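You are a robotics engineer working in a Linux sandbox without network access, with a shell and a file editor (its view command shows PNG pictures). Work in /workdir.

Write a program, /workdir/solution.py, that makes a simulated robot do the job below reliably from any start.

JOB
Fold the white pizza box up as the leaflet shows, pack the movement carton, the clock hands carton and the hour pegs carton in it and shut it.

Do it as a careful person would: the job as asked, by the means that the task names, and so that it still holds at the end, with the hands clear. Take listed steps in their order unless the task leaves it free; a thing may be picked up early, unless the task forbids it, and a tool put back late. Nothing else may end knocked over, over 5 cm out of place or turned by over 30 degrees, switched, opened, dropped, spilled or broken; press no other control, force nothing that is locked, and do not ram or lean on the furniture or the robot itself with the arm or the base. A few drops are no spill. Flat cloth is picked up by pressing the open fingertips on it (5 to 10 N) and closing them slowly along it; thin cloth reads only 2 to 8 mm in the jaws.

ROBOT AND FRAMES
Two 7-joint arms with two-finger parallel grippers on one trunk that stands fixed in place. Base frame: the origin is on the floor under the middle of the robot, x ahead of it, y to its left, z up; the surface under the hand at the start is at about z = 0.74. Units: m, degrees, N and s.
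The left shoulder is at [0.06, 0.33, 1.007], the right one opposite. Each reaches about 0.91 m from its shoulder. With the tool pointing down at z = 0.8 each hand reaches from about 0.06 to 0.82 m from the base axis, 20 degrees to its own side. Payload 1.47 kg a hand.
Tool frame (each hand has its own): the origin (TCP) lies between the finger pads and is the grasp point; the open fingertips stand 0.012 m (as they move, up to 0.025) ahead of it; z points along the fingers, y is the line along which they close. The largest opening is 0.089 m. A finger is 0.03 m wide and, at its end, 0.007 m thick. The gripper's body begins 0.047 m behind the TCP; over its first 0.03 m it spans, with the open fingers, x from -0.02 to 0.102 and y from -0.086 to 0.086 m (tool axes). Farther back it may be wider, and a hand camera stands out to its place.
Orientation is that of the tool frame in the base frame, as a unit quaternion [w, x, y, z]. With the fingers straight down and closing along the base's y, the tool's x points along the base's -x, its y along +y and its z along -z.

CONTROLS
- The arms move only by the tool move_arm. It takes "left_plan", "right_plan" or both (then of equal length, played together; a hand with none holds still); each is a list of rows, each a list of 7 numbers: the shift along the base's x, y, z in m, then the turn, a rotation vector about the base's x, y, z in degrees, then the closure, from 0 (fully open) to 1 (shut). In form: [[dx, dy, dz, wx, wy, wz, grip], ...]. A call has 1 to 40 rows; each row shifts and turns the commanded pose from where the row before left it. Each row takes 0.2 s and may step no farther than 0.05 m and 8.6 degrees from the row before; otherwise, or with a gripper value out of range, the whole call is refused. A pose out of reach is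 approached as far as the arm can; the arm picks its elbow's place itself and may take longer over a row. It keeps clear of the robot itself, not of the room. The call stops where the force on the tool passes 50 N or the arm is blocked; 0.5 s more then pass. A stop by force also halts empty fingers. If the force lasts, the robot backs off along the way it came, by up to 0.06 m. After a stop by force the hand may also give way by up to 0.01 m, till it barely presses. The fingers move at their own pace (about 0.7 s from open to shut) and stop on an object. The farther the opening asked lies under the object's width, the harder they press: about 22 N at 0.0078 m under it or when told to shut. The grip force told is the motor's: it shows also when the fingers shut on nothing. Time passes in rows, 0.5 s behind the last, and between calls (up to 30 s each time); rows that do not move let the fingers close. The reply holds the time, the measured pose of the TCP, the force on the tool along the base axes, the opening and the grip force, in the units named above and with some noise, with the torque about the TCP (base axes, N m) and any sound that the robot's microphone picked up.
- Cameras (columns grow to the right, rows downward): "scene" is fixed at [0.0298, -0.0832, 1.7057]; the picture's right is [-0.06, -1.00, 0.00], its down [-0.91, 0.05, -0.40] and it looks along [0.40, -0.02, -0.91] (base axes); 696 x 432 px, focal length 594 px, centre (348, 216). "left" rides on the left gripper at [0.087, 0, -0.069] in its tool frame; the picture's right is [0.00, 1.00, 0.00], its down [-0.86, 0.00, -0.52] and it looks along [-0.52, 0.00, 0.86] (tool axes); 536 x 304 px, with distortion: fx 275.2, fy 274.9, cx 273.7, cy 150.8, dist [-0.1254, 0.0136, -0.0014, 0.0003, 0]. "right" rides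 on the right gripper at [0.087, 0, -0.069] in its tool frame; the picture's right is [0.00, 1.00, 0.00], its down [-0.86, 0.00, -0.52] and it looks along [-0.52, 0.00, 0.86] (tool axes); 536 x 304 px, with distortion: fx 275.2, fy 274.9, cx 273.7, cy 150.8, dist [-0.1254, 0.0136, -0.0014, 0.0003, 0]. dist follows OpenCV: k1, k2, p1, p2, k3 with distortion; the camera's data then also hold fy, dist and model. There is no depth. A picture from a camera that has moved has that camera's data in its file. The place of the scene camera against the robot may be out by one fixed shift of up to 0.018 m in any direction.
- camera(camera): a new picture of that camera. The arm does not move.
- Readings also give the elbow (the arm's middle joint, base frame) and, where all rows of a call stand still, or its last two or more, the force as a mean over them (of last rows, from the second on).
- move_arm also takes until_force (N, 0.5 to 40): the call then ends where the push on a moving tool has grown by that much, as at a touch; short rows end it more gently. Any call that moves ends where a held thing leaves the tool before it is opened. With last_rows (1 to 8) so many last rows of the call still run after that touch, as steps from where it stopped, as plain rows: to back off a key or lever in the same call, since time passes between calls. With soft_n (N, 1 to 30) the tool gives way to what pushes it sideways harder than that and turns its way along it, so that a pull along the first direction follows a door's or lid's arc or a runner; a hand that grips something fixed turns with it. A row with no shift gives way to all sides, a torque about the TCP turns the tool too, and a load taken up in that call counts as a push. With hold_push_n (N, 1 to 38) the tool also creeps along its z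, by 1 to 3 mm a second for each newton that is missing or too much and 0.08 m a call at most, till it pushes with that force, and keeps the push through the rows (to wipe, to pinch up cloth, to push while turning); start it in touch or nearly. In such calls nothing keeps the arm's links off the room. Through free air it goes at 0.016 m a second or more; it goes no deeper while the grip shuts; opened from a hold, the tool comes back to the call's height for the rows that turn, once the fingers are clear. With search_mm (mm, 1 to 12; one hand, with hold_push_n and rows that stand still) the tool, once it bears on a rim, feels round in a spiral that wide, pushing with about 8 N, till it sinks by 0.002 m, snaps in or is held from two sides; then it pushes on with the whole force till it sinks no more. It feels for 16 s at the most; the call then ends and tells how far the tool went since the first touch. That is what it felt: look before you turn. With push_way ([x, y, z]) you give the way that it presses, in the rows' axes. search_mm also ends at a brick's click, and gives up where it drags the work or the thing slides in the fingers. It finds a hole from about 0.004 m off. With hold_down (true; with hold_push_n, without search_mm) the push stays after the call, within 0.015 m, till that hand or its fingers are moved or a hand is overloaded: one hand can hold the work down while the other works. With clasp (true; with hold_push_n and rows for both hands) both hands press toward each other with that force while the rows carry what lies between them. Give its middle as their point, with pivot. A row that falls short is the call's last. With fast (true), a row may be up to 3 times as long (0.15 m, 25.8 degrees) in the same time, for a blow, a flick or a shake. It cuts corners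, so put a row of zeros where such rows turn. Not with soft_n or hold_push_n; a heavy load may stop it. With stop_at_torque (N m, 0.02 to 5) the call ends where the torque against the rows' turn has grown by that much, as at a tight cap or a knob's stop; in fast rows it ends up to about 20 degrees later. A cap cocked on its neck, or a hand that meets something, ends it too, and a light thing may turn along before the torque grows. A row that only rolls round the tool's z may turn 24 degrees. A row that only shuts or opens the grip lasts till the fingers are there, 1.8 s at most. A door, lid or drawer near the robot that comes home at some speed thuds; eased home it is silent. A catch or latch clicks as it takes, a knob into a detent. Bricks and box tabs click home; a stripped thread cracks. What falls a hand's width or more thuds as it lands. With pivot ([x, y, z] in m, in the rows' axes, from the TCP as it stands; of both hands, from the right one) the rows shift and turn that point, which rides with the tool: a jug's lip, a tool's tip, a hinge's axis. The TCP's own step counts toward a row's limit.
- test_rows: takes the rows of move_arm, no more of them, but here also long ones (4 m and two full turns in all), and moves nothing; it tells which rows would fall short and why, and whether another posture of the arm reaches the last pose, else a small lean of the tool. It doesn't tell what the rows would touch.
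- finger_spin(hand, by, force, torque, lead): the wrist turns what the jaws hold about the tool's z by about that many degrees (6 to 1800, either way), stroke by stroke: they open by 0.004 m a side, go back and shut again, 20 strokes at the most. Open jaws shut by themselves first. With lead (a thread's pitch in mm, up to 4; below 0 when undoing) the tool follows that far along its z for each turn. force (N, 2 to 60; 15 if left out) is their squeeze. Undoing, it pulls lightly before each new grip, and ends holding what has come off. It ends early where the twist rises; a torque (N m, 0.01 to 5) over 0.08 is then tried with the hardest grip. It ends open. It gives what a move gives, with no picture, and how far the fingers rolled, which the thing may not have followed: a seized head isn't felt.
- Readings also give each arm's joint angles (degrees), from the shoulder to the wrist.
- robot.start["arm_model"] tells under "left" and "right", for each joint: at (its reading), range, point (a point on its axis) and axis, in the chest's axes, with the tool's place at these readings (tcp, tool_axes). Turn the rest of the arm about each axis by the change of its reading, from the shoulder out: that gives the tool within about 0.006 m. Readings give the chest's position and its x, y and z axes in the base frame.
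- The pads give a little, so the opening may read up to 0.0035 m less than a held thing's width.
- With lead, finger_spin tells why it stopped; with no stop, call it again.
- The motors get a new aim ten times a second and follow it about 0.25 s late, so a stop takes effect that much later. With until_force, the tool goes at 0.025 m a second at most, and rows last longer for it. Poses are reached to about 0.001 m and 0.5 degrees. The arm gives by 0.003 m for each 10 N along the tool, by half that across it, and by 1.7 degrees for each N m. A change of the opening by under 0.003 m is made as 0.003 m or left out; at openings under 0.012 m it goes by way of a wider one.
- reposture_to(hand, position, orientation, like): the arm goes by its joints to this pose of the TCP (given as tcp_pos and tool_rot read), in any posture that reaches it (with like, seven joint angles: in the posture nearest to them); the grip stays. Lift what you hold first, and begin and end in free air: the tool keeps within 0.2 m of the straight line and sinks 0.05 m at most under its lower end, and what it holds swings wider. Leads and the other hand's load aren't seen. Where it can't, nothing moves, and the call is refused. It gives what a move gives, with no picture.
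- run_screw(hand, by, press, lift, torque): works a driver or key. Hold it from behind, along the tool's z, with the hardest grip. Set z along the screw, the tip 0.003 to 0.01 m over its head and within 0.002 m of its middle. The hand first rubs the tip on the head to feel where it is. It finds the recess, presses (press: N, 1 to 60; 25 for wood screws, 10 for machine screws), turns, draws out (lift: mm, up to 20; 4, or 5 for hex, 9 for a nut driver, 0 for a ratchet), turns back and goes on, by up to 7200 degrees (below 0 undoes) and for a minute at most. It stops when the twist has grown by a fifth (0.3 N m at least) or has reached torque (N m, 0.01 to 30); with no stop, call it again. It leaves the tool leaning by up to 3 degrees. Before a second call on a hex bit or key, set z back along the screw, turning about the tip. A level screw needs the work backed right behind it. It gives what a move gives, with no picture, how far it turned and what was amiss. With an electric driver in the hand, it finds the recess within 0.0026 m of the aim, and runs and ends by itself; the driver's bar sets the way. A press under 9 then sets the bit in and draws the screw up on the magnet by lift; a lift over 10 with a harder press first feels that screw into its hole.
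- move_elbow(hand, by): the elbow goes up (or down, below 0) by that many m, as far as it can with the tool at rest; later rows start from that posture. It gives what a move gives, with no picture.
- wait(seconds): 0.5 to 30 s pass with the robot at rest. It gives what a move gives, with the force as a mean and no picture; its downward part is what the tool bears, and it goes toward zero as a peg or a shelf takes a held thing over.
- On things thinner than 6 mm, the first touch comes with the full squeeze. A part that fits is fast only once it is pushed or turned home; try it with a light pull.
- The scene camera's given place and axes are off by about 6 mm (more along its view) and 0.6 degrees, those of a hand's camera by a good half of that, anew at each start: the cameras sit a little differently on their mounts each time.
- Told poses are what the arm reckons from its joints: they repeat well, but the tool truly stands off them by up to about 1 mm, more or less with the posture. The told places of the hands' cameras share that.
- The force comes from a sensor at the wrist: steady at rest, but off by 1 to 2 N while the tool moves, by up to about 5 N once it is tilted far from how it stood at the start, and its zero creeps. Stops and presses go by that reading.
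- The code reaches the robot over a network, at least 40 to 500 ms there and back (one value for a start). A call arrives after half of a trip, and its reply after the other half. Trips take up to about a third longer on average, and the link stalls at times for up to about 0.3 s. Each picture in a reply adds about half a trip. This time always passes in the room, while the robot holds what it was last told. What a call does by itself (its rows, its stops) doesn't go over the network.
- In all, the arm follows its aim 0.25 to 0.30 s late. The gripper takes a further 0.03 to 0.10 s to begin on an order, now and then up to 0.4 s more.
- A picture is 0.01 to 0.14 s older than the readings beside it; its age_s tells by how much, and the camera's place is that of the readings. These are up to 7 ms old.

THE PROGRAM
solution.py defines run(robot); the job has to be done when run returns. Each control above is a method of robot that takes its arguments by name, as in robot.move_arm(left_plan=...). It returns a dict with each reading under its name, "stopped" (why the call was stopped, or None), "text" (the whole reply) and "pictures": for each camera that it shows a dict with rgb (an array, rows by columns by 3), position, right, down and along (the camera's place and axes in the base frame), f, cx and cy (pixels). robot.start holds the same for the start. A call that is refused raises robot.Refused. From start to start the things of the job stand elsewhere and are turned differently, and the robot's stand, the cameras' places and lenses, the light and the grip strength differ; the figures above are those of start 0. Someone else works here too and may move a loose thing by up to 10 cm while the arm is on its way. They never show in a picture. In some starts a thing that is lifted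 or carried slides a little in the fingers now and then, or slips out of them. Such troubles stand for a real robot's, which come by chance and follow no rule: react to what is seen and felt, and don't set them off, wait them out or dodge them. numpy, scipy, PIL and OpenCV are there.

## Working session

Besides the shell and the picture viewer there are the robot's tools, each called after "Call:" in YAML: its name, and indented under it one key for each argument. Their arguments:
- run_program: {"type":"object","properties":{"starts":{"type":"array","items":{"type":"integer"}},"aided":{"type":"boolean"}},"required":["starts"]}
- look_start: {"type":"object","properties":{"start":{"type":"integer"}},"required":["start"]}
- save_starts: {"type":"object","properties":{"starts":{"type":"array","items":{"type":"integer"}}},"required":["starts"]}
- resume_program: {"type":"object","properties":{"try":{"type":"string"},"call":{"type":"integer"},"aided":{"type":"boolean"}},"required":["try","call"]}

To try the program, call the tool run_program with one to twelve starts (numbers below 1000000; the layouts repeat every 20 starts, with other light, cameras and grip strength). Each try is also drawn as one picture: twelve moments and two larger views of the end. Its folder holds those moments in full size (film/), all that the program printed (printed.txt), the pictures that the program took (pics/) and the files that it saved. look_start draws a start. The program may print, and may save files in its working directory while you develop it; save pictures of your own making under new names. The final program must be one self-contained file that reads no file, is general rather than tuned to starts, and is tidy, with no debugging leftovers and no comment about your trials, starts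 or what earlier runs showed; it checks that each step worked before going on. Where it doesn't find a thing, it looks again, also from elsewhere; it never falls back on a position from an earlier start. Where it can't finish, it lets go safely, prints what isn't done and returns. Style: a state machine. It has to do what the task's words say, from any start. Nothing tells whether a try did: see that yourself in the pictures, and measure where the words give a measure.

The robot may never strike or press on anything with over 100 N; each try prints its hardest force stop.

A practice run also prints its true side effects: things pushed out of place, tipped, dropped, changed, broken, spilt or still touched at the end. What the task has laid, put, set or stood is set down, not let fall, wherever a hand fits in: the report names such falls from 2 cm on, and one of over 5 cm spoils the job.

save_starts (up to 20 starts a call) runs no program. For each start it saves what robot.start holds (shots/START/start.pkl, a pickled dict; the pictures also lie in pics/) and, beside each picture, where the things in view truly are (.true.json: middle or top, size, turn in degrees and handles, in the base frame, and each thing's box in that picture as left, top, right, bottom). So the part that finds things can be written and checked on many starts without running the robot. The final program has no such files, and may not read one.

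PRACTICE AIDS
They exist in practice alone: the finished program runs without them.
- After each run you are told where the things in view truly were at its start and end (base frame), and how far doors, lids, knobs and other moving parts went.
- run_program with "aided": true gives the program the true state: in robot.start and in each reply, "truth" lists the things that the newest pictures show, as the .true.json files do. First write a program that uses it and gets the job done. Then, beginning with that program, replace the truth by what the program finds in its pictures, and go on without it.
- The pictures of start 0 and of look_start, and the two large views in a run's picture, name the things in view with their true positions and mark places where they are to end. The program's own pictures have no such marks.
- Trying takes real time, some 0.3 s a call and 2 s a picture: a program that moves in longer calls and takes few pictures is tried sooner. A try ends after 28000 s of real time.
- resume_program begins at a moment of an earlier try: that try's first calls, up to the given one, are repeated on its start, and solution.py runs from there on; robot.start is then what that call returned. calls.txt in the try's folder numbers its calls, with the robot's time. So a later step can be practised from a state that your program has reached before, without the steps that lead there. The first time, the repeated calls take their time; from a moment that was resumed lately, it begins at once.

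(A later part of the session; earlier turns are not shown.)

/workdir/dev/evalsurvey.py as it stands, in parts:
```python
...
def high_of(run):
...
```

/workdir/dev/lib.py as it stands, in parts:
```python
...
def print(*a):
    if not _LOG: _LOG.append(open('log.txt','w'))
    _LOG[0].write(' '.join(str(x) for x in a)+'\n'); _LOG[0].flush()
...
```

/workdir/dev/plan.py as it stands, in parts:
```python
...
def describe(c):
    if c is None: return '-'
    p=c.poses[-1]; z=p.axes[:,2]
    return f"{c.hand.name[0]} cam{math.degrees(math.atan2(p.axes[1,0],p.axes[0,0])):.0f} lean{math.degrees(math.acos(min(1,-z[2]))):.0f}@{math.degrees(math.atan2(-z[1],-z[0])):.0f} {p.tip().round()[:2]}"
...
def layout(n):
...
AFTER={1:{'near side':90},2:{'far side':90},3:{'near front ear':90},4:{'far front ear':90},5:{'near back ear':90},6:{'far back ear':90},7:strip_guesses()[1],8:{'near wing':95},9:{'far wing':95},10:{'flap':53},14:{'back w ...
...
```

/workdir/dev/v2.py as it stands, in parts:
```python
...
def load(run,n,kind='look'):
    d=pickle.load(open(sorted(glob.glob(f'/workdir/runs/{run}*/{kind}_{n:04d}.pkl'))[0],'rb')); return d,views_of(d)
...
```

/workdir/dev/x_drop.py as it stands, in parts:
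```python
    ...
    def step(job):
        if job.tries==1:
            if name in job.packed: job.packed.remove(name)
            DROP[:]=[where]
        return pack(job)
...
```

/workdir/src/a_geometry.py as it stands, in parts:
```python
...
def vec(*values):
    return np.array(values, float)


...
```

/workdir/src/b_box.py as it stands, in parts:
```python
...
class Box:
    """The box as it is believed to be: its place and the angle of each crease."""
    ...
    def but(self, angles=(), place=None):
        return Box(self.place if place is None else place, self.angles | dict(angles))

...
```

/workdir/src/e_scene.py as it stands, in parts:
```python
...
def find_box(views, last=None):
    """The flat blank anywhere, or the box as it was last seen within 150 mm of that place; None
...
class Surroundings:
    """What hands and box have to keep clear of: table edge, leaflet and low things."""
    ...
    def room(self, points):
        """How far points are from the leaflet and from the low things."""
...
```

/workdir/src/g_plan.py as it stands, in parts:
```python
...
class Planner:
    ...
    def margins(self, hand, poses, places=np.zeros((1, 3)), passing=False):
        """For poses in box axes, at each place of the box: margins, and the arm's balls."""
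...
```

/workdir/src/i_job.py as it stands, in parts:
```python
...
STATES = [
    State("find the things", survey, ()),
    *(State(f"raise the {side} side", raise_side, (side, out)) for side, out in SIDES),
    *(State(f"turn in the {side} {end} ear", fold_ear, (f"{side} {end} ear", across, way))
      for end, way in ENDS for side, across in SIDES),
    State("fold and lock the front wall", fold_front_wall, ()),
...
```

```bash
cd /workdir; cat runs/107_start226/printed.txt | head -30; ls runs/107_start226/pics | grep png | head -24; head -c 1500 runs/107_start226/calls.txt; cat dev/hook.py; cat dev/evalsurvey.py | head -70
```

```text
fold and lock the front wall: the left hand met something on its way down
fold and lock the front wall: the left hand met something on its way down
fold and lock the front wall: the left hand met something on its way down
fold and lock the front wall: the left hand met something on its way down
fold and lock the front wall: the left hand met something on its way down
fold and lock the front wall: the left hand met something on its way down
fold and lock the front wall: the left hand met something on its way down
fold and lock the front wall: the left hand met something on its way down
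Not done: fold and lock the front wall, raise the near wing, raise the far wing, raise the lid's flap, pack the first carton, pack the second carton, pack the third carton, crease the back wall, shut the lid, take the hands away
000_left.png
000_right.png
000_scene.png
005_left.png
006_right.png
011_left.png
012_right.png
017_left.png
018_right.png
023_left.png
024_right.png
028_left.png
029_right.png
033_left.png
034_right.png
039_left.png
040_right.png
049_left.png
064_left.png
067_left.png
083_left.png
086_left.png
093_left.png
094_right.png
1 1.9 s move_arm
2 3.0 s move_elbow
3 5.1 s move_arm
4 5.2 s camera
5 5.5 s camera
6 7.3 s move_arm
7 8.4 s move_elbow
8 10.1 s move_arm
9 10.2 s camera
10 10.5 s camera
11 12.3 s move_arm
12 13.4 s move_elbow
13 15.1 s move_arm
14 15.3 s camera
15 15.6 s camera
16 23.6 s move_arm
17 31.7 s move_arm
18 31.9 s camera
19 32.1 s camera
20 35.9 s move_arm
21 39.6 s move_arm
22 39.8 s camera
23 40.0 s camera
24 43.9 s move_arm
25 47.6 s move_arm
26 47.7 s camera
27 48.0 s camera
28 56.8 s move_arm
29 57.9 s move_elbow
30 60.4 s move_arm
31 60.6 s camera
32 60.8 s camera
33 62.2 s move_arm
34 65.2 s move_arm
35 67.1 s move_arm
36 68.2 s move_arm
37 69.5 s move_arm
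38 70.8 s move_arm
39 71.0 s camera
40 72.3 s move_arm
41 75.3 s move_arm
42 76.8 s move_arm
43 78.7 s move_arm
44 80.2 s move_arm
45 81.5 s move_arm
46 85.0 s move_arm
47 87.7 s move_arm
48 89.3 s wait
49 90.6 s move_arm
50 92.2 s move_arm
51 92.4 s camera
52 97.3 s move_arm
53 97.5 s camera
54 103.8 s move_arm
55 104.9 s move_arm
56 108.4 s move_arm
57 110.7 s move_arm
58 112.0 s move_arm
59 113.3 s move_arm
60 114.4 s move_arm
61 115.3 s move_arm
62 119.9 s wait
63 121.6 s move_arm
64 122.7 s move_arm
65 124.6 s move_arm
66 124.8 s camera
67 129.8 s move_arm
68 129.9 s camera
69 136.2 s move_arm
70 138.3 s move_arm
71 145.7 s move_arm
72 150.0 s move_arm
73 150.2 s camera
74 150.4 s camera
75 152.3 s move_arm
76 155.3 s move_arm
77 157.1 s move_arm
78 158.4 s move_arm
79 159.7 s move_arm
80 161.0 s move_arm
81 161.2 s 

# ================================================================ DEV HOOK
import pickle, base64, time, traceback, zlib
np.set_printoptions(precision=1, suppress=True, linewidth=220)
_LOG=[]
def log(*a):
    if not _LOG: _LOG.append(open('log.txt','w'))
    _LOG[0].write(' '.join(str(x) for x in a)+'\n'); _LOG[0].flush()
_print=print
def print(*a): log('PRINT',*a); _print(*a)
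def _name(n): return n.replace('white pizza box ','').replace('left','far').replace('right','near').replace('lid wing','wing').replace('lid flap','flap')
def _short(n): return ''.join(w[0] for w in n.split()) if ' ' in n and n!='far wing' else {'far wing':'fwi'}.get(n,n)
class Spy:
    def __init__(s,robot):
        s.r=robot; s.start=robot.start; s.Refused=robot.Refused; s.n=OPT.get('call',0); s.T={}; s.fresh={}; s.job=None; s.t=0; s.looks=0
        if 'left_tcp_pos' not in s.start: s.start={**s.start,**robot.wait(seconds=0.5)}; s.n+=1
    def __getattr__(s,m):
        def f(**k):
            rep=getattr(s.r,m)(**k); s.n+=1
            for t in rep.get('truth') or []:
                s.T[_name(t['name'])]=t; s.fresh[_name(t['name'])]=t
            if m=='camera': return rep
            s.t=rep.get('time',s.t)
            job=s.job; job.reply=rep
            fr=[x.name for x in traceback.extract_stack()[:-1] if x.name not in('call','play','move','shift','f','_mv2')][-1]
            t=f"  [{s.n}] {s.t:.0f} {fr}"
            for h in job.hands:
                if h.name+'_plan' in k or (m!='move_arm' and h.now.tip()[2]<100):
                    p,F=(h.pose,h.force) if job.box else (h.now,h.reading('force'))
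                    t+=f" {h.name[0]}{p.tip()} F{F} w{p.opening:.0f}"+(f" mean {np.linalg.norm(rep[h.name+'_mean force']):.0f}" if 'hold_push_n' in k and h.name+'_mean force' in rep else '')
            if m=='move_elbow':
                h=[h for h in job.hands if h.name==k['hand']][0]; t+=f" {h.name} elbow off {np.linalg.norm(arm_posture(h.shoulder,*h.now[:2])[1]-h.joints()[0][3]):.0f}"
            if rep.get('stopped'): t+=' STOP '+('touch' if 'as was asked' in rep['stopped'] else rep['stopped'][:200])
            for key in rep:
                if 'heard' in key or 'reach' in key: t+=f' {key}={rep[key]}'
            if fr!='fly' or 'STOP' in t or 'reach' in t: log(t)
            return rep
        return f
def true_box(spy,belief):
    ang={n:float(spy.T[n]['now']) for n in NAMES[1:] if n in spy.T}
    b=Box((0,0,0),belief.angles|ang); ns=[n for n in NAMES[1:] if n in spy.fresh]
    if len(ns)<3: return None
    A=b.points(np.array([NAMES.index(n) for n in ns]),np.array([PANELS[n].hinge for n in ns]))[:,:2]
    B=np.array([spy.fresh[n]['pivot'][:2] for n in ns])*1000
    w=np.array([0.05 if 'wing' in n or 'ear' in n else 1 for n in ns])[:,None]
    am,bm=(A*w).sum(0)/w.sum(),(B*w).sum(0)/w.sum(); a,c=(A-am)*w,B-bm
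    yaw=math.degrees(math.atan2((a[:,0]*c[:,1]-a[:,1]*c[:,0]).sum(),(a*c).sum()))
    return b.but(place=vec(*(bm-turn(Z,yaw)[:2,:2]@am),yaw))
_View=View.__init__
def _vi(self,picture,mount,balls,around=None):
    _View(self,picture,mount,balls,around); p=dict(picture); p['rgb']=cv2.imencode('.png',p['rgb'])[1]; self.raw=(p,mount,balls,around and around.leaflet,around and around.edge)
View.__init__=_vi
_view=Hand.view
def _hv(self):
    spy=self.job.robot
    if getattr(spy,'lastview',-9)!=spy.n: spy.fresh={}
    v=_view(self); spy.lastview=spy.n; return v
Hand.view=_hv
_read=read_box
def report(spy,box,tb,names):
    d=box.place-tb.place
    return f"err {d[0]:.1f} {d[1]:.1f} {wrap(d[2]):.2f} "+' '.join(f"{_short(n)} {box.angles[n]:.0f}/{tb.angles[n]:.0f}" for n in NAMES[1:] if n in names or abs(box.angles[n]-tb.angles[n])>4)
def read_box(views,box,guesses):
    spy=SPY[0]; t=time.process_time(); got,lead=_read(views,box,guesses); names=guesses[0] if guesses else []; t=time.process_time()-t
    tb=true_box(spy,got or box) if spy.T else None
    pickle.dump(dict(views=[v.raw for v in views],box=(box.place,box.angles),guesses=guesses,true=tb and (tb.place,tb.angles),T=spy.fresh,got=got and (got.place,got.angles)),open(f'look_{spy.n:04d}.pkl','wb'))
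    if got is None: log(f' LOOK {spy.n} FAILED')
    else: log(f' LOOK {spy.n} seen {share_seen(views,got):.2f}'+(f' lead {lead:.0f}' if guesses else '')+f' moved {got.place-box.place}',report(spy,got,tb,names) if tb else ' '.join(f"{_short(n)} {got.angles[n]:.0f}" for n in names))
    return (tb,99) if OPT.get('truth') and tb else (got,lead)
_fit=fit_box
def fit_box(views,box,*a,**k):
    r=_fit(views,box,*a,**k)
    if k.get('mounts'):
        spy=SPY[0]; pickle.dump(dict(views=[v.raw for v in views],box=(box.place,box.angles),T=spy.T),open(f'survey_{spy.n:04d}.pkl','wb'))
        log(' SEEN',[tuple(int(x.sum()) for x in edge_tally([v],r,2.5))[::-1] for v in views])
    return r
_fc=find_carton
def find_carton(views,box,carton,*floors):
    s=_fc(views,box,carton,*floors); spy=SPY[0]; t=spy.T.get(carton.name)
    pickle.dump(dict(views=[v.raw for v in views],carton=carton.name,floors=floors,box=(box.place,box.angles),T=spy.fresh),open(f'carton_{spy.n:04d}.pkl','wb'))
    log(' CARTON',spy.n,carton.name[:5],s and f'{s.place.round()} floor {s.floor:.0f} h {s.size[2]:.0f} misfit {s.misfit:.1f}',t and f"true {np.array(t['centre'])*1000-TABLE} {t['yaw']} {t['tilt']}"); return s
_fa=find_askew
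def find_askew(views,box,carton,*last):
    s=_fa(views,box,carton,*last); spy=SPY[0]; t=spy.T.get(carton.name)
    pickle.dump(dict(views=[v.raw for v in views],carton=carton.name,floors=(),box=(box.place,box.angles),T=spy.fresh),open(f'carton_{spy.n:04d}.pkl','wb'))
    log(' ASKEW',spy.n,len(views),carton.name[:5],s and f'{s.middle.round()} yaw {s.place[2]:.0f} tilt {np.linalg.norm(s.tilt):.0f} h {s.size[2]:.0f} misfit {s.misfit:.1f}',t and f"true {np.array(t['centre'])*1000-TABLE} {t['yaw']} {t['tilt']}"); return s
_unflip=Hand.unflip
def _uf(self,pose):
    d=wrap(self.roll()-arm_posture(self.shoulder,*self.now[:2])[2])
    if abs(d)>35: log(f' ROLLOFF {self.name} {d:.0f}',self.reading('joint angles').round())
    return _unflip(self,pose)
Hand.unflip=_uf
_best=Planner.best
def _describe(c):
    if c is None: return '-'
    p=c.poses[-1]; z=p.axes[:,2]
    return f"{c.hand.name} cam{math.degrees(math.atan2(p.axes[1,0],p.axes[0,0])):.0f} lean{math.degrees(math.acos(min(1,-z[2]))):.0f}@{math.degrees(math.atan2(-z[1],-z[0])):.0f} {p.tip().round()}"
def _b(self,works,holds,*a,**k):
    t=time.process_time(); p=_best(self,works,holds,*a,**k)
    log(f" PLAN margin {p.margin:.0f} box {self.job.box.place}",'' if p.place is self.job.box.place else f'-> {p.place}','work',_describe(p.work),'hold',_describe(p.hold),f'{time.process_time()-t:.1f}s'); return p
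Planner.best=_b
SPY=[]
_init=Job.__init__
def _ji(self,robot):
    spy=Spy(robot); SPY.append(spy); spy.job=self; _init(self,spy)
    if OPT.get('state'):
        s=pickle.loads(zlib.decompress(base64.b64decode(OPT['state'])))
        self.box=Box(*s['box']); self.around=Surroundings.__new__(Surroundings); self.around.__dict__=s['around']; self.around.free=self.around.free.astype(np.float32)
        self.cartons={k:Sighting(*v) for k,v in s['cartons'].items()}; self.packed=s.get('packed',[]); spy.T=s['T']
        for h,m,o in zip(self.hands,s['mounts'],s['openings']): h.mount[:]=m; h.opening=o
        STATES[:]=STATES[s['index']:]
    if 'only' in OPT: STATES[:]=[x for x in STATES if _ALL.index(x.name) in (0,11,12,13)]
    if 'last' in OPT: STATES[:]=[x for x in STATES if _ALL.index(x.name)<=OPT['last']]
Job.__init__=_ji
_ALL=[s.name for s in STATES]
def save_state(job,index):
    a=dict(job.around.__dict__); a['free']=np.round(a['free'].clip(-4,120)).astype(np.int8)
    pickle.dump(dict(index=index,call=job.robot.n,time=job.robot.t,box=(job.box.place,job.box.angles),around=a,cartons={k:tuple(v) for k,v in job.cartons.items()},T=job.robot.T,packed=job.packed,
                     mounts=[h.mount for h in job.hands],openings=[h.opening for h in job.hands],start={k:v for k,v in job.robot.start.items() if k not in('pictures','truth','text')}),open(f'state_{index:02d}.pkl','wb'))
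_attempt=attempt
def attempt(job,state):
    i=_ALL.index(state.name); spy=job.robot
    log(f'STATE {i} {state.name} try {job.tries} call {spy.n} t {spy.t:.0f} {time.strftime("%H:%M:%S")}')
    try: ok=_attempt(job,state)
    except BaseException: log(traceback.format_exc()); raise
    if i==0 and job.box and job.around:
        tb=true_box(spy,job.box) if spy.T else None
        log(' SURVEY',job.box.place,tb and report(spy,job.box,tb,[]),'edge',job.around.edge,'leaflet',job.around.leaflet,*[h.mount for h in job.hands])
    if ok: save_state(job,i+1); log(' DONE',spy.n)
    else:
        log('FAILED',state.name)
        if job.tries>=OPT.get('tries',9): job.tries=99
    return ok

def peek(job,names,cams=('scene','left','right'),tag=''):
    spy=job.robot; spy.fresh={}
    for c in cams:
        spy.camera(camera=c)
        if all(n in spy.fresh for n in names): break
    log('   TRUE',tag,*(f"{_short(n)} {spy.fresh[n]['now']:.0f}" if n in spy.fresh else f'{_short(n)} ?' for n in names))
def sync(job):
    spy=job.robot; spy.fresh={}
    for c in ('scene','left','right'): spy.camera(camera=c)
    job.box=true_box(spy,job.box) or job.box
STRIP=['front wall','wall top','inner wall','near side','far side','near front ear','far front ear']
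import sys,json; sys.path.insert(0,'/workdir/dev')
import v2
from v2 import *
def high_of(run):
    d=glob.glob(f'/workdir/runs/{run}*')[0]; fs=sorted(glob.glob(d+'/survey_*.pkl'))
    if fs:
        s=pickle.load(open(fs[0],'rb')); s['views']=s['views'][:6]; return views_of(s)
    s=pickle.load(open(sorted(glob.glob('/workdir/runs/080_start46/survey_*.pkl'))[0],'rb')); out=[]
    ps=[f for f in sorted(glob.glob(d+'/pics/*.png')) if '000_' not in f][:6]
    for f,(p,m,b,*_) in zip(ps,s['views']):
        j=json.load(open(f[:-3]+'json')); j['rgb']=cv2.imread(f)[...,::-1]; out.append(View(j,np.zeros(8),b))
    return out
if __name__=='__main__':
  ims=[]
  for run in sys.argv[1:]:
    vs=high_of(run); cov=table_map(vs); box=find_box(vs); im=np.dstack([(cov+1)*100]*3).astype(np.uint8)
    sc=[]; bp=v2.best_place
    def spy(*a,**k):
        r=bp(*a,**k); sc.append(r[0]); return r
    v2.best_place=spy; find_box(vs)
    try:
        a=Surroundings(vs,box); im[(a.free<0)&(im[...,0]>150)]=(80,80,255); im[(a.free<0)&(im[...,0]<150)&(im[...,2]<150)]=(0,0,150)
        cv2.polylines(im,[cells(to_world(a.leaflet,rectangle(0,195,210))).astype(np.int32)],1,(0,255,0))
    except Exception as e: print(e)
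    v2.best_place=bp
    print(run,np.round(sc,2).tolist(),[int(v.wood[0]) for v in vs],[round(float(v.wood[2]/v.wood[0]),2) for v in vs])
    im=np.ascontiguousarray(im[::-1,::-1]); cv2.putText(im,run,(4,14),0,0.5,(0,255,255),1); ims.append(im)
  sheet(ims,4)
```

```bash
cd /workdir; cat src/d_vision.py; cat src/c_arm.py
```

```text
# ---------------------------------------------------------------- pictures

WOOD = vec(1, 0.81, 0.62)


class View:
    """One picture of a hand camera. All pictures of that camera share its mount: its error
    against the hand (a shift and a turn in camera axes), then the arm's error in x and y."""

    def __init__(self, picture, mount, balls, around=None):
        self.rgb = picture["rgb"].astype(np.float32)
        self.mount = mount
        self.position = vec(*picture["position"]) * 1000 - TABLE
        self.axes = np.array([picture[key] for key in ("right", "down", "along")])
        self.focal = vec(picture["f"], picture.get("fy", picture["f"]))
        self.centre = vec(picture["cx"], picture["cy"])
        self.dist = vec(*picture.get("dist", [0] * 5))
        self.clear = self.clear_of(balls, around)
        self.table_edge = around.edge if around else 0
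        self.red = self.rgb[..., 0].copy()
        self.wood = self.wood_colour()
        self.rgb *= np.float32(WOOD * self.wood[0] / self.wood)
        self.pale = self.rgb[..., 2] - np.float32(WOOD[2]) * self.red

    def wood_colour(self):
        """The colour of the wood, which is the brownest part of the picture; it tells the cast."""
        lit = self.rgb[(self.red > 40) & (self.red < 250) & (self.clear > 0)][::7]
        green, blue = lit[:, 1:].T / lit[:, 0]
        warm = (green > 0.62) & (green < 1) & (blue < green - 0.1)
        if warm.sum() < 400:
            return 120 * WOOD
        brown = warm & (blue < 1.4 * np.sort(blue[warm])[200])
        return np.median(lit[brown, 0]) * vec(1, np.median(green[brown]), np.median(blue[brown]))

    def clear_of(self, balls, around):
        """1 where neither the robot nor the leaflet stands in the picture."""
        height, width = self.rgb.shape[:2]
        pixels = np.mgrid[1.5:width:4, 1.5:height:4].T
        rays = unit(self.rays(pixels.reshape(-1, 2)))
        offsets, radii = balls[:, :3] - self.position, balls[:, 3]
        ahead = rays @ offsets.T
        outside = np.linalg.norm(offsets, axis=1) > radii + 5
        hidden = ((dot(offsets, offsets) - ahead ** 2 < radii ** 2) & (ahead > 0) & outside).any(1)
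        if around:
            hidden |= around.leaflet_hit(self.position, rays)
        small = cv2.erode((~hidden).reshape(pixels.shape[:2]).astype(np.float32), np.ones((3, 3)))
        clear = cv2.resize(small, (width, height), interpolation=cv2.INTER_NEAREST)
        clear[:4] = clear[-4:] = clear[:, :4] = clear[:, -4:] = 0
        return clear

    @property
    def eye(self):
        return self.position + self.mount[:3] @ self.axes + vec(*self.mount[6:], 0)

    def has_table_behind(self, points):
        sight = points - self.eye
        x, y, _ = (self.eye + sight * self.eye[2] / np.maximum(-sight[:, 2:], 1e-3)).T
        return (x > self.table_edge) & (x < 1000) & (abs(y) < 700)

    def rays(self, pixels):
        flat = cv2.undistortPoints(((pixels - self.centre) / self.focal)[:, None], np.eye(3), self.dist)
        return np.column_stack([flat[:, 0], np.ones(len(pixels))]) @ turn_by(self.mount[3:6]) @ self.axes

    def project(self, points):
        """Pixels of world points; those far outside the view come out far outside the picture."""
        seen = (points - self.eye) @ (turn_by(self.mount[3:6]) @ self.axes).T
        depth = np.maximum(seen[..., 2], 1e-3)
        x, y = np.clip(seen[..., 0] / depth, -1.8, 1.8), np.clip(seen[..., 1] / depth, -1.8, 1.8)
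        k1, k2, p1, p2, k3 = self.dist
        r2 = x * x + y * y
        gain = np.where(r2 < 3, 1 + k1 * r2 + k2 * r2 ** 2 + k3 * r2 ** 3, 2)
        return self.centre + self.focal * np.stack(
            [x * gain + 2 * p1 * x * y + p2 * (r2 + 2 * x * x),
             y * gain + p1 * (r2 + 2 * y * y) + 2 * p2 * x * y], -1)


def sample(image, pixels):
    """Values of an image at a table of pixels; 0 outside."""
    if not pixels.size:
        return np.zeros(pixels.shape[:-1] + image.shape[2:])
    return cv2.remap(image, pixels.astype(np.float32), None, cv2.INTER_LINEAR)


# ---------------------------------------------------------------- fitting the box to pictures

MOUNT_DOUBTS = (4, 4, 6, 0.4, 0.4, 0.4, 2, 2)
Edges = namedtuple("Edges", "panels flat pixels normals steep")


def expected_edges(view, box):
    """Points of the box's outline where this view should show white card next to something
    duller: a cut edge, the table, or a part in shade. Normals point from white to dull."""
    axes = box.frames()[0][SAMPLE_PANEL]
    face, out = axes[:, :, 2], np.einsum("nij,nj->ni", axes, SAMPLE_OUT)
    sight = box.points() - view.eye
    pixel = np.linalg.norm(sight, axis=1) / view.focal[0]
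    sight = unit(sight)
    across = unit(np.cross(sight, np.cross(face, out)))
    cut_shows = SAMPLE_CUT & (dot(out, sight) < 0) & (abs(dot(face, across)) * 2 * HALF_CARD > 1.5 * pixel)
    toward_eye = -np.sign(dot(face, sight))
    rows = np.concatenate([np.arange(len(face)), np.flatnonzero(cut_shows)])
    sides = np.concatenate([toward_eye, -toward_eye[cut_shows]])
    flat = SAMPLE_POINT[rows] + Z * HALF_CARD * sides[:, None]
    points = box.points(SAMPLE_PANEL[rows], flat)
    pixels = view.project(points)
    keep = sample(view.clear, pixels[None])[0] > 0.99
    rows, sides, flat, points, pixels = (a[keep] for a in (rows, sides, flat, points, pixels))
    panels, cut_shows, across, face, out = (a[rows] for a in (SAMPLE_PANEL, cut_shows, across, face, out))
    dull = across * np.sign(np.where(cut_shows, -sides * dot(face, across), dot(out, across)))[:, None]
    inner, outer = (points + way * dull * pixel[rows, None] for way in (-4, 4))
    upward = sides * face[:, 2]
    on_table = view.has_table_behind(points) & np.isinf(box.hits(view.eye, outer).min(1)) & (upward > -0.2)
    on_shade = box.in_shade(view.eye, outer) & (upward > 0.75) & (points[:, 2] > 10)
    blocked = box.hits(view.eye, points, grow=2)
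    blocked[np.arange(len(panels)), panels] = np.inf
    keep = (blocked.min(1) > -1) & np.isfinite(box.hits(view.eye, inner).min(1)) & (cut_shows | on_table | on_shade)
    tangents = view.project(points + np.cross(dull, unit(points - view.eye))) - pixels
    normals = unit(tangents[:, ::-1] * (1, -1))
    normals *= np.sign(dot(normals, view.project(points + dull) - pixels))[:, None]
    return Edges(panels[keep], flat[keep], pixels[keep], normals[keep], abs(upward[keep]) < 0.5)


def edge_profiles(view, edges, reach):
    """Steps (pixels) along the normals, the drop from white to dull at each, and where that is an edge."""
    steps = np.arange(-reach - 3, reach + 3.25, 0.5)
    lines = edges.pixels[:, None] + steps[:, None] * edges.normals[:, None]
    aside = (edges.normals[:, ::-1] * (1.5, -1.5))[:, None]
    pale = sum(sample(view.pale, lines + k * aside) for k in (-1, 0, 1)) / 3
    white = sum(pale[:, k:len(steps) - 10 + k] for k in range(4)) / 4
    dull = sum(pale[:, 10 - k:len(steps) - k] for k in range(4)) / 4
    drop = (white - dull) * (sample(view.clear, lines[:, 5:-5]) > 0.99)
    return steps[5:-5], drop, (drop > 3 + 0.08 * sample(view.red, lines[:, :-10])) & (drop > 0.35 * white)


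def match_edges(view, edges, reach):
    """How many pixels along its normal each expected edge is seen, and whether it is seen."""
    steps, drop, strong = edge_profiles(view, edges, reach)
    rows, best = np.arange(len(drop)), (drop * np.exp(-0.5 * (steps / (reach + 1)) ** 2))[:, 1:-1].argmax(1) + 1
    before, peak, after = (drop[rows, best + k] for k in (-1, 0, 1))
    finer = np.clip((after - before) / np.maximum(2 * (2 * peak - before - after), 1e-3), -1, 1)
    return steps[best] + 0.5 * finer, strong[rows, best] & (peak >= 0.97 * np.maximum(before, after))


def edge_tally(views, box, reach=1.5, steep_weight=1):
    """Per panel, how many edge points the views should show and how many they do. A steep face may
    be too dark for its edges to show; those of them that are missing count by the given weight."""
    expected, found = np.zeros((2, len(NAMES)))
    for view in views:
        edges = expected_edges(view, box)
        seen = match_edges(view, edges, reach)[1]
        np.add.at(expected, edges.panels, np.where(edges.steep & ~seen, steep_weight, 1))
        np.add.at(found, edges.panels, seen)
    return expected, found


def fit_box(views, box, doubts, reaches, drift=30, mounts=(), loose=()):
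    """The box that fits the views best. doubts says by how many degrees creases may differ from
    the belief, drift by how many mm the place may. Given mounts are fitted too; loose panels are
    left out."""
    names = list(doubts)
    known = 3 + len(names)
    prior = np.concatenate([box.place, [box.angles[name] for name in names], np.zeros(8 * len(mounts))])
    sigma = vec(drift, drift, drift / 3, *doubts.values(), *MOUNT_DOUBTS * len(mounts))
    values = np.concatenate([prior[:known], *mounts])

    def guess(values):
        for mount, part in zip(mounts, values[known:].reshape(-1, 8)):
            mount[:] = part
        return box.but(zip(names, values[3:known]), values[:3])

    def misses(values):
        trial = guess(values)
        return np.concatenate([dot(view.project(trial.points(edges.panels, edges.flat)) - edges.pixels,
                                   edges.normals) - offsets for view, edges, offsets in matches])

    for reach in reaches:
        matches = []
        for view in views:
            edges = expected_edges(view, guess(values))
            offsets, seen = match_edges(view, edges, reach)
            seen &= ~np.isin(edges.panels, loose)
            matches.append((view, Edges(*(a[seen] for a in edges)), offsets[seen]))
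        miss = misses(values)
        slopes = np.column_stack([(misses(values + 0.01 * e) - miss) / 0.01 for e in np.eye(len(values))])
        step = np.zeros(len(values))
        for scale in (reach, reach / 2, reach / 4, reach / 4):
            weights = 0.2 / (1 + ((miss + slopes @ step) / max(scale, 0.7)) ** 2) ** 2
            stiffness = (slopes.T * weights) @ slopes + np.diag(sigma ** -2.0)
            step = np.linalg.solve(stiffness, (prior - values) / sigma ** 2 - (slopes.T * weights) @ miss)
        values = values + step
    return guess(values)


def agreement(views, box):
    """Grows with every expected edge that the views show and falls with every one they lack."""
    expected, found = edge_tally(views, box, 2.5)
    return found.sum() - 0.4 * expected.sum()


def share_seen(views, box, reach=2.5, loose=(), steep_weight=1):
    """The share of the expected edges that is seen, with or without those of the loose panels."""
    expected, found = tally = np.array(edge_tally(views, box, reach, steep_weight))
    firm_expected, firm_found = np.delete(tally, list(loose), 1)
    return max(found.sum() / max(expected.sum(), 30), firm_found.sum() / max(firm_expected.sum(), 70))


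def hidden_outline(views, box):
    """Points of the box's outline that the views should show and hardly any does."""
    points = box.points()
    expected, found = np.zeros((2, len(points)))
    for view in views:
        edges = expected_edges(view, box)
        near = np.linalg.norm(points[:, None] - box.points(edges.panels, edges.flat), axis=-1) < 10
        expected += near.sum(1)
        found += near[:, match_edges(view, edges, 2.5)[1]].sum(1)
    return points[(expected > 5) & (found < 0.2 * expected)]


def other_places(views, box, loose):
    """The two best places nearby for the box, by a vote of all edges but those of the loose panels."""
    shifts = np.mgrid[-48:49:2, -48:49:2, -8:9].reshape(3, -1).T
    votes = -np.linalg.norm(shifts * (1, 1, 3), axis=1) / 5
    for view in views:
        edges = expected_edges(view, box)
        edges = Edges(*(a[~np.isin(edges.panels, loose)] for a in edges))
        slopes = [dot(view.project(box.but(place=box.place + way).points(edges.panels, edges.flat)) - edges.pixels,
                      edges.normals) for way in (X, Y, Z)]
        steps, _, strong = edge_profiles(view, edges, 80)
        for slope, there in zip(np.transpose(slopes), strong):
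            votes += np.interp(shifts @ slope, steps, there, 0, 0)
    for _ in range(2):
        shift = shifts[votes.argmax()]
        votes[np.linalg.norm(shifts - shift, axis=1) < 8] = -np.inf
        yield box.place + shift


def drifts(box):
    """How raised sides and their open ears may stand otherwise than believed, till the front wall holds them."""
    sides = [side for side in EARS if box.angles[side]]
    return ([{side: box.angles[side] + by} for side in sides for by in (-10, -5, 5, 10)]
            + [{ear: bend for ear in EARS[side] if box.angles[ear] < 10} for side in sides for bend in (-12, -22, -32)])


def read_box(views, box, guesses):
    """The box as the views show it, near where it was and with its creases as they were or as
    in one of the guesses, and its lead over the guesses that differ much from it. None if the
    views do not show it there."""
    if not guesses and box.angles["front wall"] < 75:
        guesses = drifts(box)
    firm = SQUARED if box.angles["front wall"] > 80 else {}
    box = box.but(firm)
    doubts = ({name: 3 for name, angle in box.angles.items() if angle and name not in firm}
              | {name: 8 for guess in guesses for name in guess})
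    loose = np.unique(SAMPLE_PANEL[np.any([box.shifts(box.but(guess)) > 12 for guess in [{}, *guesses]], 0)])
    best, score = None, -np.inf
    for rank, place in enumerate(itertools.chain([box.place], other_places(views, box, loose))):
        start, handicap = box.but(place=place), min(rank, 1) * (5 + np.linalg.norm((place - box.place) * (1, 1, 3)) / 4)
        placed = fit_box(views, start, {}, (5, 3), 1.6, loose=loose)
        likely = sorted(guesses, key=lambda guess: -agreement(views, placed.but(guess)))
        for guess in [{}, *likely[:3]]:
            fit = fit_box(views, start.but(guess), doubts, (7, 4, 3, 2.5), 3 if rank else 1.6)
            if agreement(views, fit) - handicap > score:
                best, score = fit, agreement(views, fit) - handicap
        if share_seen(views, best) > 0.8:
            break
    moved = np.linalg.norm((best.place - box.place)[:2])
    if share_seen(views, best, 4, loose, ramp(moved, (5, 10), (0.4, 1))) < ramp(moved, (5, 10), (0.55, 0.7)):
        expected, found = np.sum(edge_tally(views, box, 4, 0.4), 1)
        return box if expected < min(20 + 2.5 * found, 50) else None, 0
    rivals = [agreement(views, rival) for rival in map(best.but, guesses) if np.sum(rival.shifts(best) > 12) > 5]
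    return best, agreement(views, best) - max(rivals, default=-np.inf)
# ---------------------------------------------------------------- the arms' shape and reach

UPPER_ARM, FOREARM, FOREARM_BEND = 297.7, 351.1, 12.75
WRIST_BACK, WRIST_ASIDE = 247, 76
HAND_BALLS = np.array([(0, 28, -92, 38), (0, -28, -92, 38), (0, 0, -135, 44), (0, 0, -185, 44),
                       (0, 0, -235, 48), (90, 0, -80, 30), (55, 0, -120, 24)], float)
FINGER_BALLS = np.array([(4, -8, 17), (6, -30, 18), (10, -52, 18), (28, -74, 20)], float)
RADII = np.concatenate([FINGER_BALLS[:, 2], FINGER_BALLS[:, 2], HAND_BALLS[:, 3],
                        [45, 54, 46, 46, 48, 52, 56, 62]])
HAND = 2 * len(FINGER_BALLS) + len(HAND_BALLS)  # the balls up to here belong to the hand


def arm_posture(shoulder, tcp, axes, most_roll=145):
    """Wrist and elbow of an arm with its elbow up, the roll of its last joint, and the mm by
    which the arm is from being stretched, folded up or so straight at the wrist that it may flip."""
    along = axes[..., 2]
    back = tcp - WRIST_BACK * along
    across = unit(np.cross(Z, back - shoulder))
    aside = unit(np.cross(across, along))
    wrist = back + WRIST_ASIDE * aside
    span = np.linalg.norm(wrist - shoulder, axis=-1)
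    way = unit(wrist - shoulder)
    ahead = np.clip((span ** 2 + UPPER_ARM ** 2 - FOREARM ** 2) / (2 * span), -UPPER_ARM, UPPER_ARM)
    up = unit(Z - way * way[..., 2:])
    elbow = shoulder + way * ahead[..., None] + up * np.sqrt(UPPER_ARM ** 2 - ahead ** 2)[..., None]
    forearm = unit(wrist - elbow)
    bend = np.degrees(np.arctan2(-dot(forearm, aside), dot(forearm, along))) + FOREARM_BEND
    roll = np.degrees(np.arctan2(-dot(aside, axes[..., 1]), -dot(aside, axes[..., 0])))
    slack = np.minimum.reduce([UPPER_ARM + FOREARM - 8 - span, span - 160, 2 * (most_roll - abs(roll)),
                               np.interp(bend, (-90, -25, 4, 14, 90), (-130, -4, 4, 24, 180)),
                               np.linalg.norm((wrist - shoulder)[..., :2], axis=-1) - 140])
    return wrist, elbow, roll, slack


def arm_balls(tcp, axes, opening, wrist, elbow):
    """Centres of the balls (see RADII) that stand for fingers, hand, camera, wrist and forearm."""
    opening = np.asarray(opening, float)[..., None]
    aside, ahead = opening / 2 + FINGER_BALLS[:, 0], finger_reach(opening) + FINGER_BALLS[:, 1]
    fingers = [np.stack([0 * aside, s * aside, ahead], -1) for s in (1, -1)]
    hand = np.broadcast_to(HAND_BALLS[:, :3], opening.shape[:-1] + (len(HAND_BALLS), 3))
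    local = np.concatenate([*fingers, hand], -2)
    motor = wrist + 50 * unit(np.cross(axes[..., 2], wrist - tcp))
    shares = np.linspace(0, 1, len(RADII) - HAND - 1)[:, None]
    forearm = wrist[..., None, :] * (1 - shares) + elbow[..., None, :] * shares
    return np.concatenate([tcp[..., None, :] + local @ np.swapaxes(axes, -1, -2), motor[..., None, :], forearm], -2)


def arm_gap(balls, others):
    """Least gap between two arms, for every pairing of their postures."""
    a, b = balls.reshape(-1, 3), others.reshape(-1, 3)
    squares = dot(a, a)[:, None] + dot(b, b) - 2 * a @ b.T
    gaps = np.sqrt(squares.clip(0)).reshape(-1, len(RADII), len(b) // len(RADII), len(RADII))
    return (gaps - RADII[:, None, None] - RADII).min((1, 3))
```

```bash
cd /workdir; ls shots | head -30; ls shots/6/pics 2>/dev/null; python3 - <<'E'
import json,glob
f=sorted(glob.glob('/workdir/shots/6/pics/*scene*.true.json'))
print(f)
j=json.load(open(f[0]))
for t in (j if isinstance(j,list) else j.get('things',j)):
    if 'pizza' not in t['name'] or t['name']=='white pizza box': print(t)
E
cat dev/v2.py | head -40; cat dev/plan.py
```

```text
0
1
10
100
101
102
103
104
105
106
107
108
109
11
110
111
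112
113
114
115
116
117
118
119
12
120
121
122
123
124
000_left.json
000_left.png
000_left.true.json
000_right.json
000_right.png
000_right.true.json
000_scene.json
000_scene.png
000_scene.true.json
['/workdir/shots/6/pics/000_scene.true.json']
{'name': 'white pizza box', 'centre': [0.524, -0.078, 0.741], 'size': [0.193, 0.183, 0.003], 'yaw': -174.0, 'tilt': 0, 'foot_top_z': [0.74, 0.743], 'box': [316, 158, 422, 259]}
{'name': 'movement carton', 'centre': [0.454, 0.223, 0.763], 'size': [0.058, 0.058, 0.022], 'yaw': -88.0, 'tilt': 0, 'foot_top_z': [0.752, 0.774], 'box': [244, 266, 280, 303]}
{'name': 'clock hands carton', 'centre': [0.538, 0.225, 0.76], 'size': [0.105, 0.032, 0.016], 'yaw': -88.0, 'tilt': 0, 'foot_top_z': [0.752, 0.768]}
{'name': 'hour pegs carton', 'centre': [0.613, 0.227, 0.761], 'size': [0.075, 0.042, 0.018], 'yaw': -88.0, 'tilt': 0, 'foot_top_z': [0.752, 0.77], 'box': [233, 209, 254, 227]}
{'name': 'order goods board', 'centre': [0.533, 0.225, 0.746], 'size': [0.14, 0.25, 0.012], 'yaw': -88.0, 'tilt': 0, 'foot_top_z': [0.74, 0.752], 'box': [227, 198, 299, 311]}
import sys,glob,pickle,time
for f in sorted(glob.glob('/workdir/src/*.py')): exec(open(f).read())
np.set_printoptions(precision=1,suppress=True,linewidth=200)
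def views_of(d):
    out=[]
    for p,m,b,*l in d['views']:
        a=None
        if l and l[0] is not None: a=Surroundings.__new__(Surroundings); a.leaflet=l[0]; a.edge=l[1] if len(l)>1 else 200
        p=dict(p); p['rgb']=cv2.imdecode(p['rgb'],1); out.append(View(p,m,b,a))
    return out
def load(run,n,kind='look'):
    d=pickle.load(open(sorted(glob.glob(f'/workdir/runs/{run}*/{kind}_{n:04d}.pkl'))[0],'rb')); return d,views_of(d)
def draw(view,box,sc=1.5,lines=False):
    im=cv2.resize((view.rgb*(0.55+0.45*view.clear[...,None]))[...,::-1].clip(0,255).astype(np.uint8),None,fx=sc,fy=sc,interpolation=cv2.INTER_CUBIC)
    if box is None: return im
    e=expected_edges(view,box); o,s=match_edges(view,e,2.5)
    for p,k in zip(e.pixels,s): cv2.circle(im,tuple(np.round(((p+.5)*sc-.5)*4).astype(int)),5,(0,255,0) if k else (0,0,255),-1,cv2.LINE_AA,2)
    return im
def sheet(ims,cols,f='/workdir/v/a.png'):
    H=max(a.shape[0] for a in ims); W=max(a.shape[1] for a in ims); S=np.zeros(((len(ims)+cols-1)//cols*H,cols*W,3),np.uint8)
    for i,a in enumerate(ims): S[i//cols*H:i//cols*H+a.shape[0],i%cols*W:i%cols*W+a.shape[1]]=a
    cv2.imwrite(f,S)
if __name__=='__main__':
    ims=[]
    for a in sys.argv[1:]:
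        run,n,*w=a.split(':'); d,vs=load(run,int(n)); w=w[0] if w else 'got'
        for v in vs:
            im=draw(v,Box(*d[w]) if d.get(w) else None); cv2.putText(im,a,(4,14),0,0.5,(0,255,255),1); ims.append(im)
    sheet(ims,2)
# offline planner test on layouts built from the saved truth
import sys,glob,pickle,json,time
for f in sorted(glob.glob('/workdir/src/*.py')): exec(open(f).read())
np.set_printoptions(precision=0,suppress=True,linewidth=200)
class Stop(Exception): pass
class R: pass
def describe(c):
    if c is None: return '-'
    p=c.poses[-1]; z=p.axes[:,2]
    return f"{c.hand.name[0]} cam{math.degrees(math.atan2(p.axes[1,0],p.axes[0,0])):.0f} lean{math.degrees(math.acos(min(1,-z[2]))):.0f}@{math.degrees(math.atan2(-z[1],-z[0])):.0f} {p.tip().round()[:2]}"
EDGES=json.load(open('/workdir/dev/edges.json'))
def layout(n):
    r=R(); r.start=pickle.load(open(f'/workdir/shots/{n}/start.pkl','rb')); job=Job(r); T={}
    for f in glob.glob(f'/workdir/shots/{n}/pics/*.true.json'):
        for t in json.load(open(f))['things']: T[t['name']]=t
    x,y,yaw=json.load(open('/workdir/dev/poses.json'))[str(n)]; job.box=Box((x*1000,y*1000,yaw))
    a=job.around=Surroundings.__new__(Surroundings); L=T.get('box folding leaflet',dict(centre=[(EDGES[str(n)]+390+96)/1000,y-0.04,0],yaw=-95)); ly=L['yaw']+90
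    a.leaflet=vec(*(vec(*L['centre'])*1000-96.5*heading(ly))[:2],ly); a.edge=EDGES[str(n)]
    outs=[to_world((*(vec(*t['centre'])*1000)[:2],t['yaw']),rectangle(-t['size'][0]*500-4,t['size'][0]*500+4,t['size'][1]*500+4)) for k,t in T.items() if 'size' in t and 'centre' in t and 'pizza' not in k and 'leaflet' not in k]
    a.free=CELL*(cv2.distanceTransform(1-stencil(outs,MAP_POINTS.shape[:2]),cv2.DIST_L2,5)-0.5)
    for c in CARTONS:
        if c.name not in T: print('missing',c.name)
        if c.name in T: t=T[c.name]; job.cartons[c.name]=Sighting(vec(*(vec(*t['centre'])*1000)[:2],t['yaw']),12,c.size,0)
    return job
AFTER={1:{'near side':90},2:{'far side':90},3:{'near front ear':90},4:{'far front ear':90},5:{'near back ear':90},6:{'far back ear':90},7:strip_guesses()[1],8:{'near wing':95},9:{'far wing':95},10:{'flap':53},14:{'back wall':34}}
def arrange(self,works,holds,*a,**k):
    t=time.time(); p=self.planner.best(works,holds,*a,**k); self.last=p; self.moved=p.place is not self.box.place; self.dt=time.time()-t
    self.box=self.box.but(place=p.place); raise Stop
Job.arrange=arrange
if __name__=='__main__':
  verbose='-v' in sys.argv
  for n in [int(a) for a in sys.argv[1:] if a!='-v'] or range(20):
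    job=layout(n); job.tries=1; line=f'{n:2d} e{job.around.edge:.0f} {job.box.place}'; tt=0
    for i,s in enumerate(STATES[1:],1):
        try: s.step(job,*s.arguments)
        except Stop: pass
        except AttributeError: line+=' ?'; continue
        p=job.last; tt=max(tt,job.dt)
        line+=f" {p.place if job.moved else ''}{p.work.hand.name[0] if p.work else '-'}{p.margin:.0f}"
        if verbose: print(s.name,f'{p.margin:.0f}',p.place,describe(p.work),'|',describe(p.hold),f'{job.dt:.1f}s')
        job.box=job.box.but(AFTER.get(i,{}))
        if 'pack' in s.name: job.packed.append(p.work.detail.carton.name); line+=p.work.detail.carton.name[0]+str(int(p.work.detail.width))
    print(line,f'{tt:.1f}s',flush=True)
```

```bash
cd /workdir/dev; export OMP_NUM_THREADS=1 OPENBLAS_NUM_THREADS=1; python3 evalsurvey.py 107_start226 107_start223 107_start235 106_start200; ls -t ../v | head -3
```

```text
107_start226 [1.9, 1.89] [151, 135, 145, 132, 149, 133] [0.54, 0.54, 0.54, 0.54, 0.53, 0.54]
107_start223 [1.77, 1.84] [113, 115, 123, 112, 131, 121] [0.56, 0.55, 0.56, 0.54, 0.56, 0.54]
107_start235 [1.48, 1.9] [108, 100, 110, 100, 112, 100] [0.61, 0.61, 0.6, 0.6, 0.59, 0.6]
106_start200 [1.56, 1.82] [138, 121, 124, 127, 129, 130] [0.58, 0.6, 0.57, 0.6, 0.57, 0.6]
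a.png
sheet.png
b.png
```

View /workdir/v/a.png

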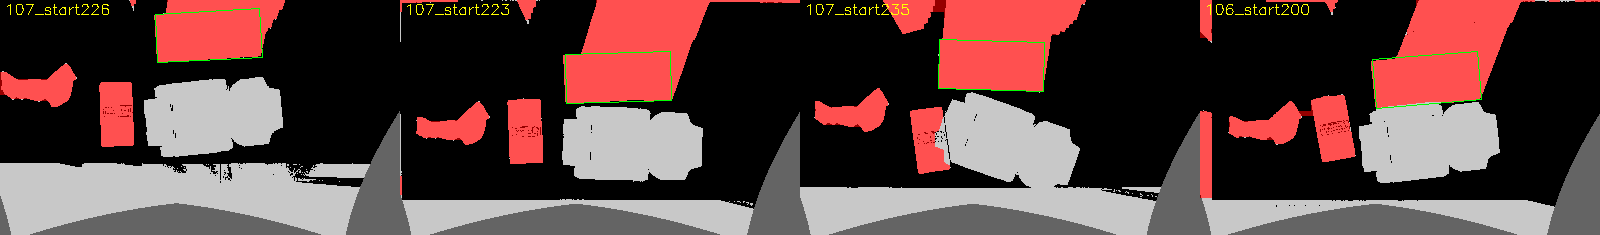

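```bash
cd /workdir/dev; export OMP_NUM_THREADS=1 OPENBLAS_NUM_THREADS=1; cat > t226.py <<'E'
import sys; sys.path.insert(0,'/workdir/dev')
import plan
from plan import *
import evalsurvey as ev
vs=ev.high_of('107_start226'); b=ev.find_box(vs); a=ev.Surroundings(vs,b)
print(b.place,a.edge,a.leaflet)
job=layout(6); job.around.free=a.free; job.around.leaflet=a.leaflet; job.around.edge=a.edge; job.tries=1
job.box=Box(b.place)
for i,s in enumerate(STATES[1:8],1):
    try: s.step(job,*s.arguments)
    except Stop: pass
    p=job.last; print(s.name,f'{p.margin:.0f}',p.place,job.moved,describe(p.work),'|',describe(p.hold))
    if i<7: job.box=job.box.but(AFTER.get(i,{}))
for place in ([499,-60,8],[499,-70,8],[499,-80,8]):
    job.box=job.box.but(place=vec(*place))
    try: STATES[7].step(job)
    except Stop: pass
    p=job.last; print(place,f'{p.margin:.0f}',p.place,job.moved,describe(p.work),'|',describe(p.hold))
    m,balls=job.planner.margins(p.work.hand,p.work.poses,np.array([place],float)); print(m)
    print((job.around.room(balls)[1])[0,1,:8],balls[0,1,:8])
E
python3 t226.py; grep -n "move_arm" ../runs/107_start226/calls.txt | wc -l
```

```text
[524. -76.   6.] 342.0 [ 760. -140.    3.]
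raise the near side 24 [524. -76.   6.] False l cam-90 lean0@-180 [-69.   0.] | r cam30 lean35@-60 [40.  0.]
raise the far side 24 [524. -76.   6.] False r cam-90 lean0@-180 [69.  0.] | l cam-0 lean35@90 [-40.  35.]
turn in the near front ear 24 [524. -76.   6.] False l cam0 lean0@-180 [-65.  63.] | r cam-30 lean12@-120 [ 40. -50.]
turn in the far front ear 24 [497. -60.   8.] True l cam90 lean0@-180 [68. 61.] | r cam-90 lean12@180 [  0. -50.]
turn in the near back ear 24 [497. -60.   8.] False r cam-90 lean0@-180 [-68. -61.] | l cam90 lean12@-0 [ 0. 50.]
turn in the far back ear 24 [497. -60.   8.] False r cam-90 lean0@-180 [ 68. -61.] | l cam-0 lean12@90 [ 0. 50.]
fold and lock the front wall 10 [497. -60.   8.] False l cam0 lean12@-90 [ 0. 91.] | r cam-0 lean35@-90 [  0. -55.]
[499, -60, 8] 10 [499. -60.   8.] False l cam0 lean12@-90 [ 0. 91.] | r cam-0 lean35@-90 [  0. -55.]
[[ 90.8  10.  149.7 129.   71.9 103.2 118.9]]
[ 86.   86.1  89.7 113.5  18.   14.   15.3  33.4] [[488.8  76.   17.1]
 [488.5  77.   39.2]
 [488.7  76.1  61.5]
 [492.8  62.   85.8]
 [469.7 142.6   7.4]
 [468.3 147.4  28.9]
 [466.3 154.2  50.1]
 [460.6 174.3  69.4]]
[499, -70, 8] 18 [499. -70.   8.] False l cam0 lean12@-90 [ 0. 91.] | r cam-0 lean35@-90 [  0. -55.]
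[[ 93.8  18.9 143.4 122.3  77.7 105.  127. ]]
[ 98.   94.1  97.4 120.8  30.   26.   22.9  33.4] [[488.8  66.   17.1]
 [488.5  67.   39.2]
 [488.7  66.1  61.5]
 [492.8  52.   85.8]
 [469.7 132.6   7.4]
 [468.3 137.4  28.9]
 [466.3 144.2  50.1]
 [460.6 164.3  69.4]]
[499, -80, 8] 18 [499. -80.   8.] False l cam0 lean12@-90 [ 0. 91.] | r cam-0 lean35@-90 [  0. -55.]
[[ 96.6  25.6 137.  115.5  86.9 105.4 138.2]]
[106.  106.  109.  131.8  38.   34.   29.6  33.9] [[488.8  56.   17.1]
 [488.5  57.   39.2]
 [488.7  56.1  61.5]
 [492.8  42.   85.8]
 [469.7 122.6   7.4]
 [468.3 127.4  28.9]
 [466.3 134.2  50.1]
 [460.6 154.3  69.4]]
258
```

```bash
cd /workdir; grep -H "met something" runs/0[7-9]*/printed.txt runs/1*/printed.txt | sort | uniq -c | cut -c1-170; echo; cat runs/09*/printed.txt runs/1*/printed.txt | sed 's/[0-9][0-9.]*/N/g' | cut -c1-110 | sort | uniq -c | sort -rn | head -40; ls runs | grep -c "^09\|^1"
```

```text
      2 runs/074_start7/printed.txt:crease the back wall: the left hand met something on its way down
      1 runs/075_start7/printed.txt:crease the back wall: the left hand met something on its way down
      1 runs/076_start7/printed.txt:crease the back wall: the left hand met something on its way down
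      6 runs/080_start49/printed.txt:pack the third carton: the right hand met something on its way down
      8 runs/107_start226/printed.txt:fold and lock the front wall: the left hand met something on its way down

     49 The box is folded, packed and shut.
      9 pack the second carton: the fingers did not get down beside the clock hands carton
      8 turn in the near front ear: the left hand fell short in row N (row N: the arm would meet the robot's body; sho
      8 fold and lock the front wall: the left hand met something on its way down
      5 raise the near wing: stopped in row N (left hand): the arm was blocked (hand on something outside); the comman
      5 pack the first carton: the fingers did not get down beside the movement carton
      3 fold and lock the front wall: the edge slipped off the finger
      3 Not done: crease the back wall, shut the lid, take the hands away
      3   [N -N N] [ -N  -N   N  N -N  -N  N] roll N model N slack N
      3   [N -N N] [ -N  -N   N  N -N  -N   N] roll N model -N slack N
      2 raise the lid's flap: the edge slipped off the finger
      2 pack the second carton: stopped in row N (left hand): the held thing left the tool; the commanded pose is now 
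      2 pack the second carton: DROPPED at -N N N
      2 pack the first carton: the movement carton is not in view
      2 pack the first carton: DROPPED at N N N
      2 Not done: turn in the near front ear, turn in the far front ear, turn in the near back ear, turn in the far ba
      2  [ N -N  N]
      2  [ N  -N  N]
      2  [  N -N  N]
      2   [N -N N] [ -N  -N   N  N -N  -N  N] roll N model -N slack N
      2   [ N -N  N] [  N  -N  N N  N  N -N] roll N model N slack N
      2   [ N -N  N] [  N   N  N N   N  N -N] roll N model N slack N
      1 turn z N left hand would fall short: row N, N, N, N (row N: the arm would meet the robot's body; short by N m 
      1 turn z -N every row is in reach
      1 turn y N every row is in reach
      1 turn y -N left hand would fall short: row N, N, N, N (row N: the arm would meet the robot's body; short by N m
      1 turn x N left hand would fall short: row N, N, N, N (row N: the arm would meet the robot's body; short by N m 
      1 turn x -N every row is in reach
      1 turn in the near front ear: the left hand fell short in row N (row N: the arm would meet the other arm; short 
      1 shift z N left hand would fall short: row N, N, N (row N: the arm would meet the robot's body; short by N m an
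      1 shift z -N every row is in reach
      1 shift y N left hand would fall short: row N (row N: the arm would meet the robot's body; short by N m and N de
      1 shift y -N left hand would fall short: row N, N, N, N (row N: the arm would meet the robot's body; short by N 
      1 shift x N every row is in reach
      1 shift x -N left hand would fall short: row N, N, N, N (row N: the arm would meet the robot's body; short by N 
      1 scene cam [ N -N  N]
      1 right joints [  N  N  N  N  -N  N -N] roll N n N
      1 raise the near wing: the edge slipped off the finger
      1 pack the third carton: stopped in row N (right hand): the held thing left the tool; the commanded pose is now 
      1 pack the first carton: DROPPED at -N N N
59
```

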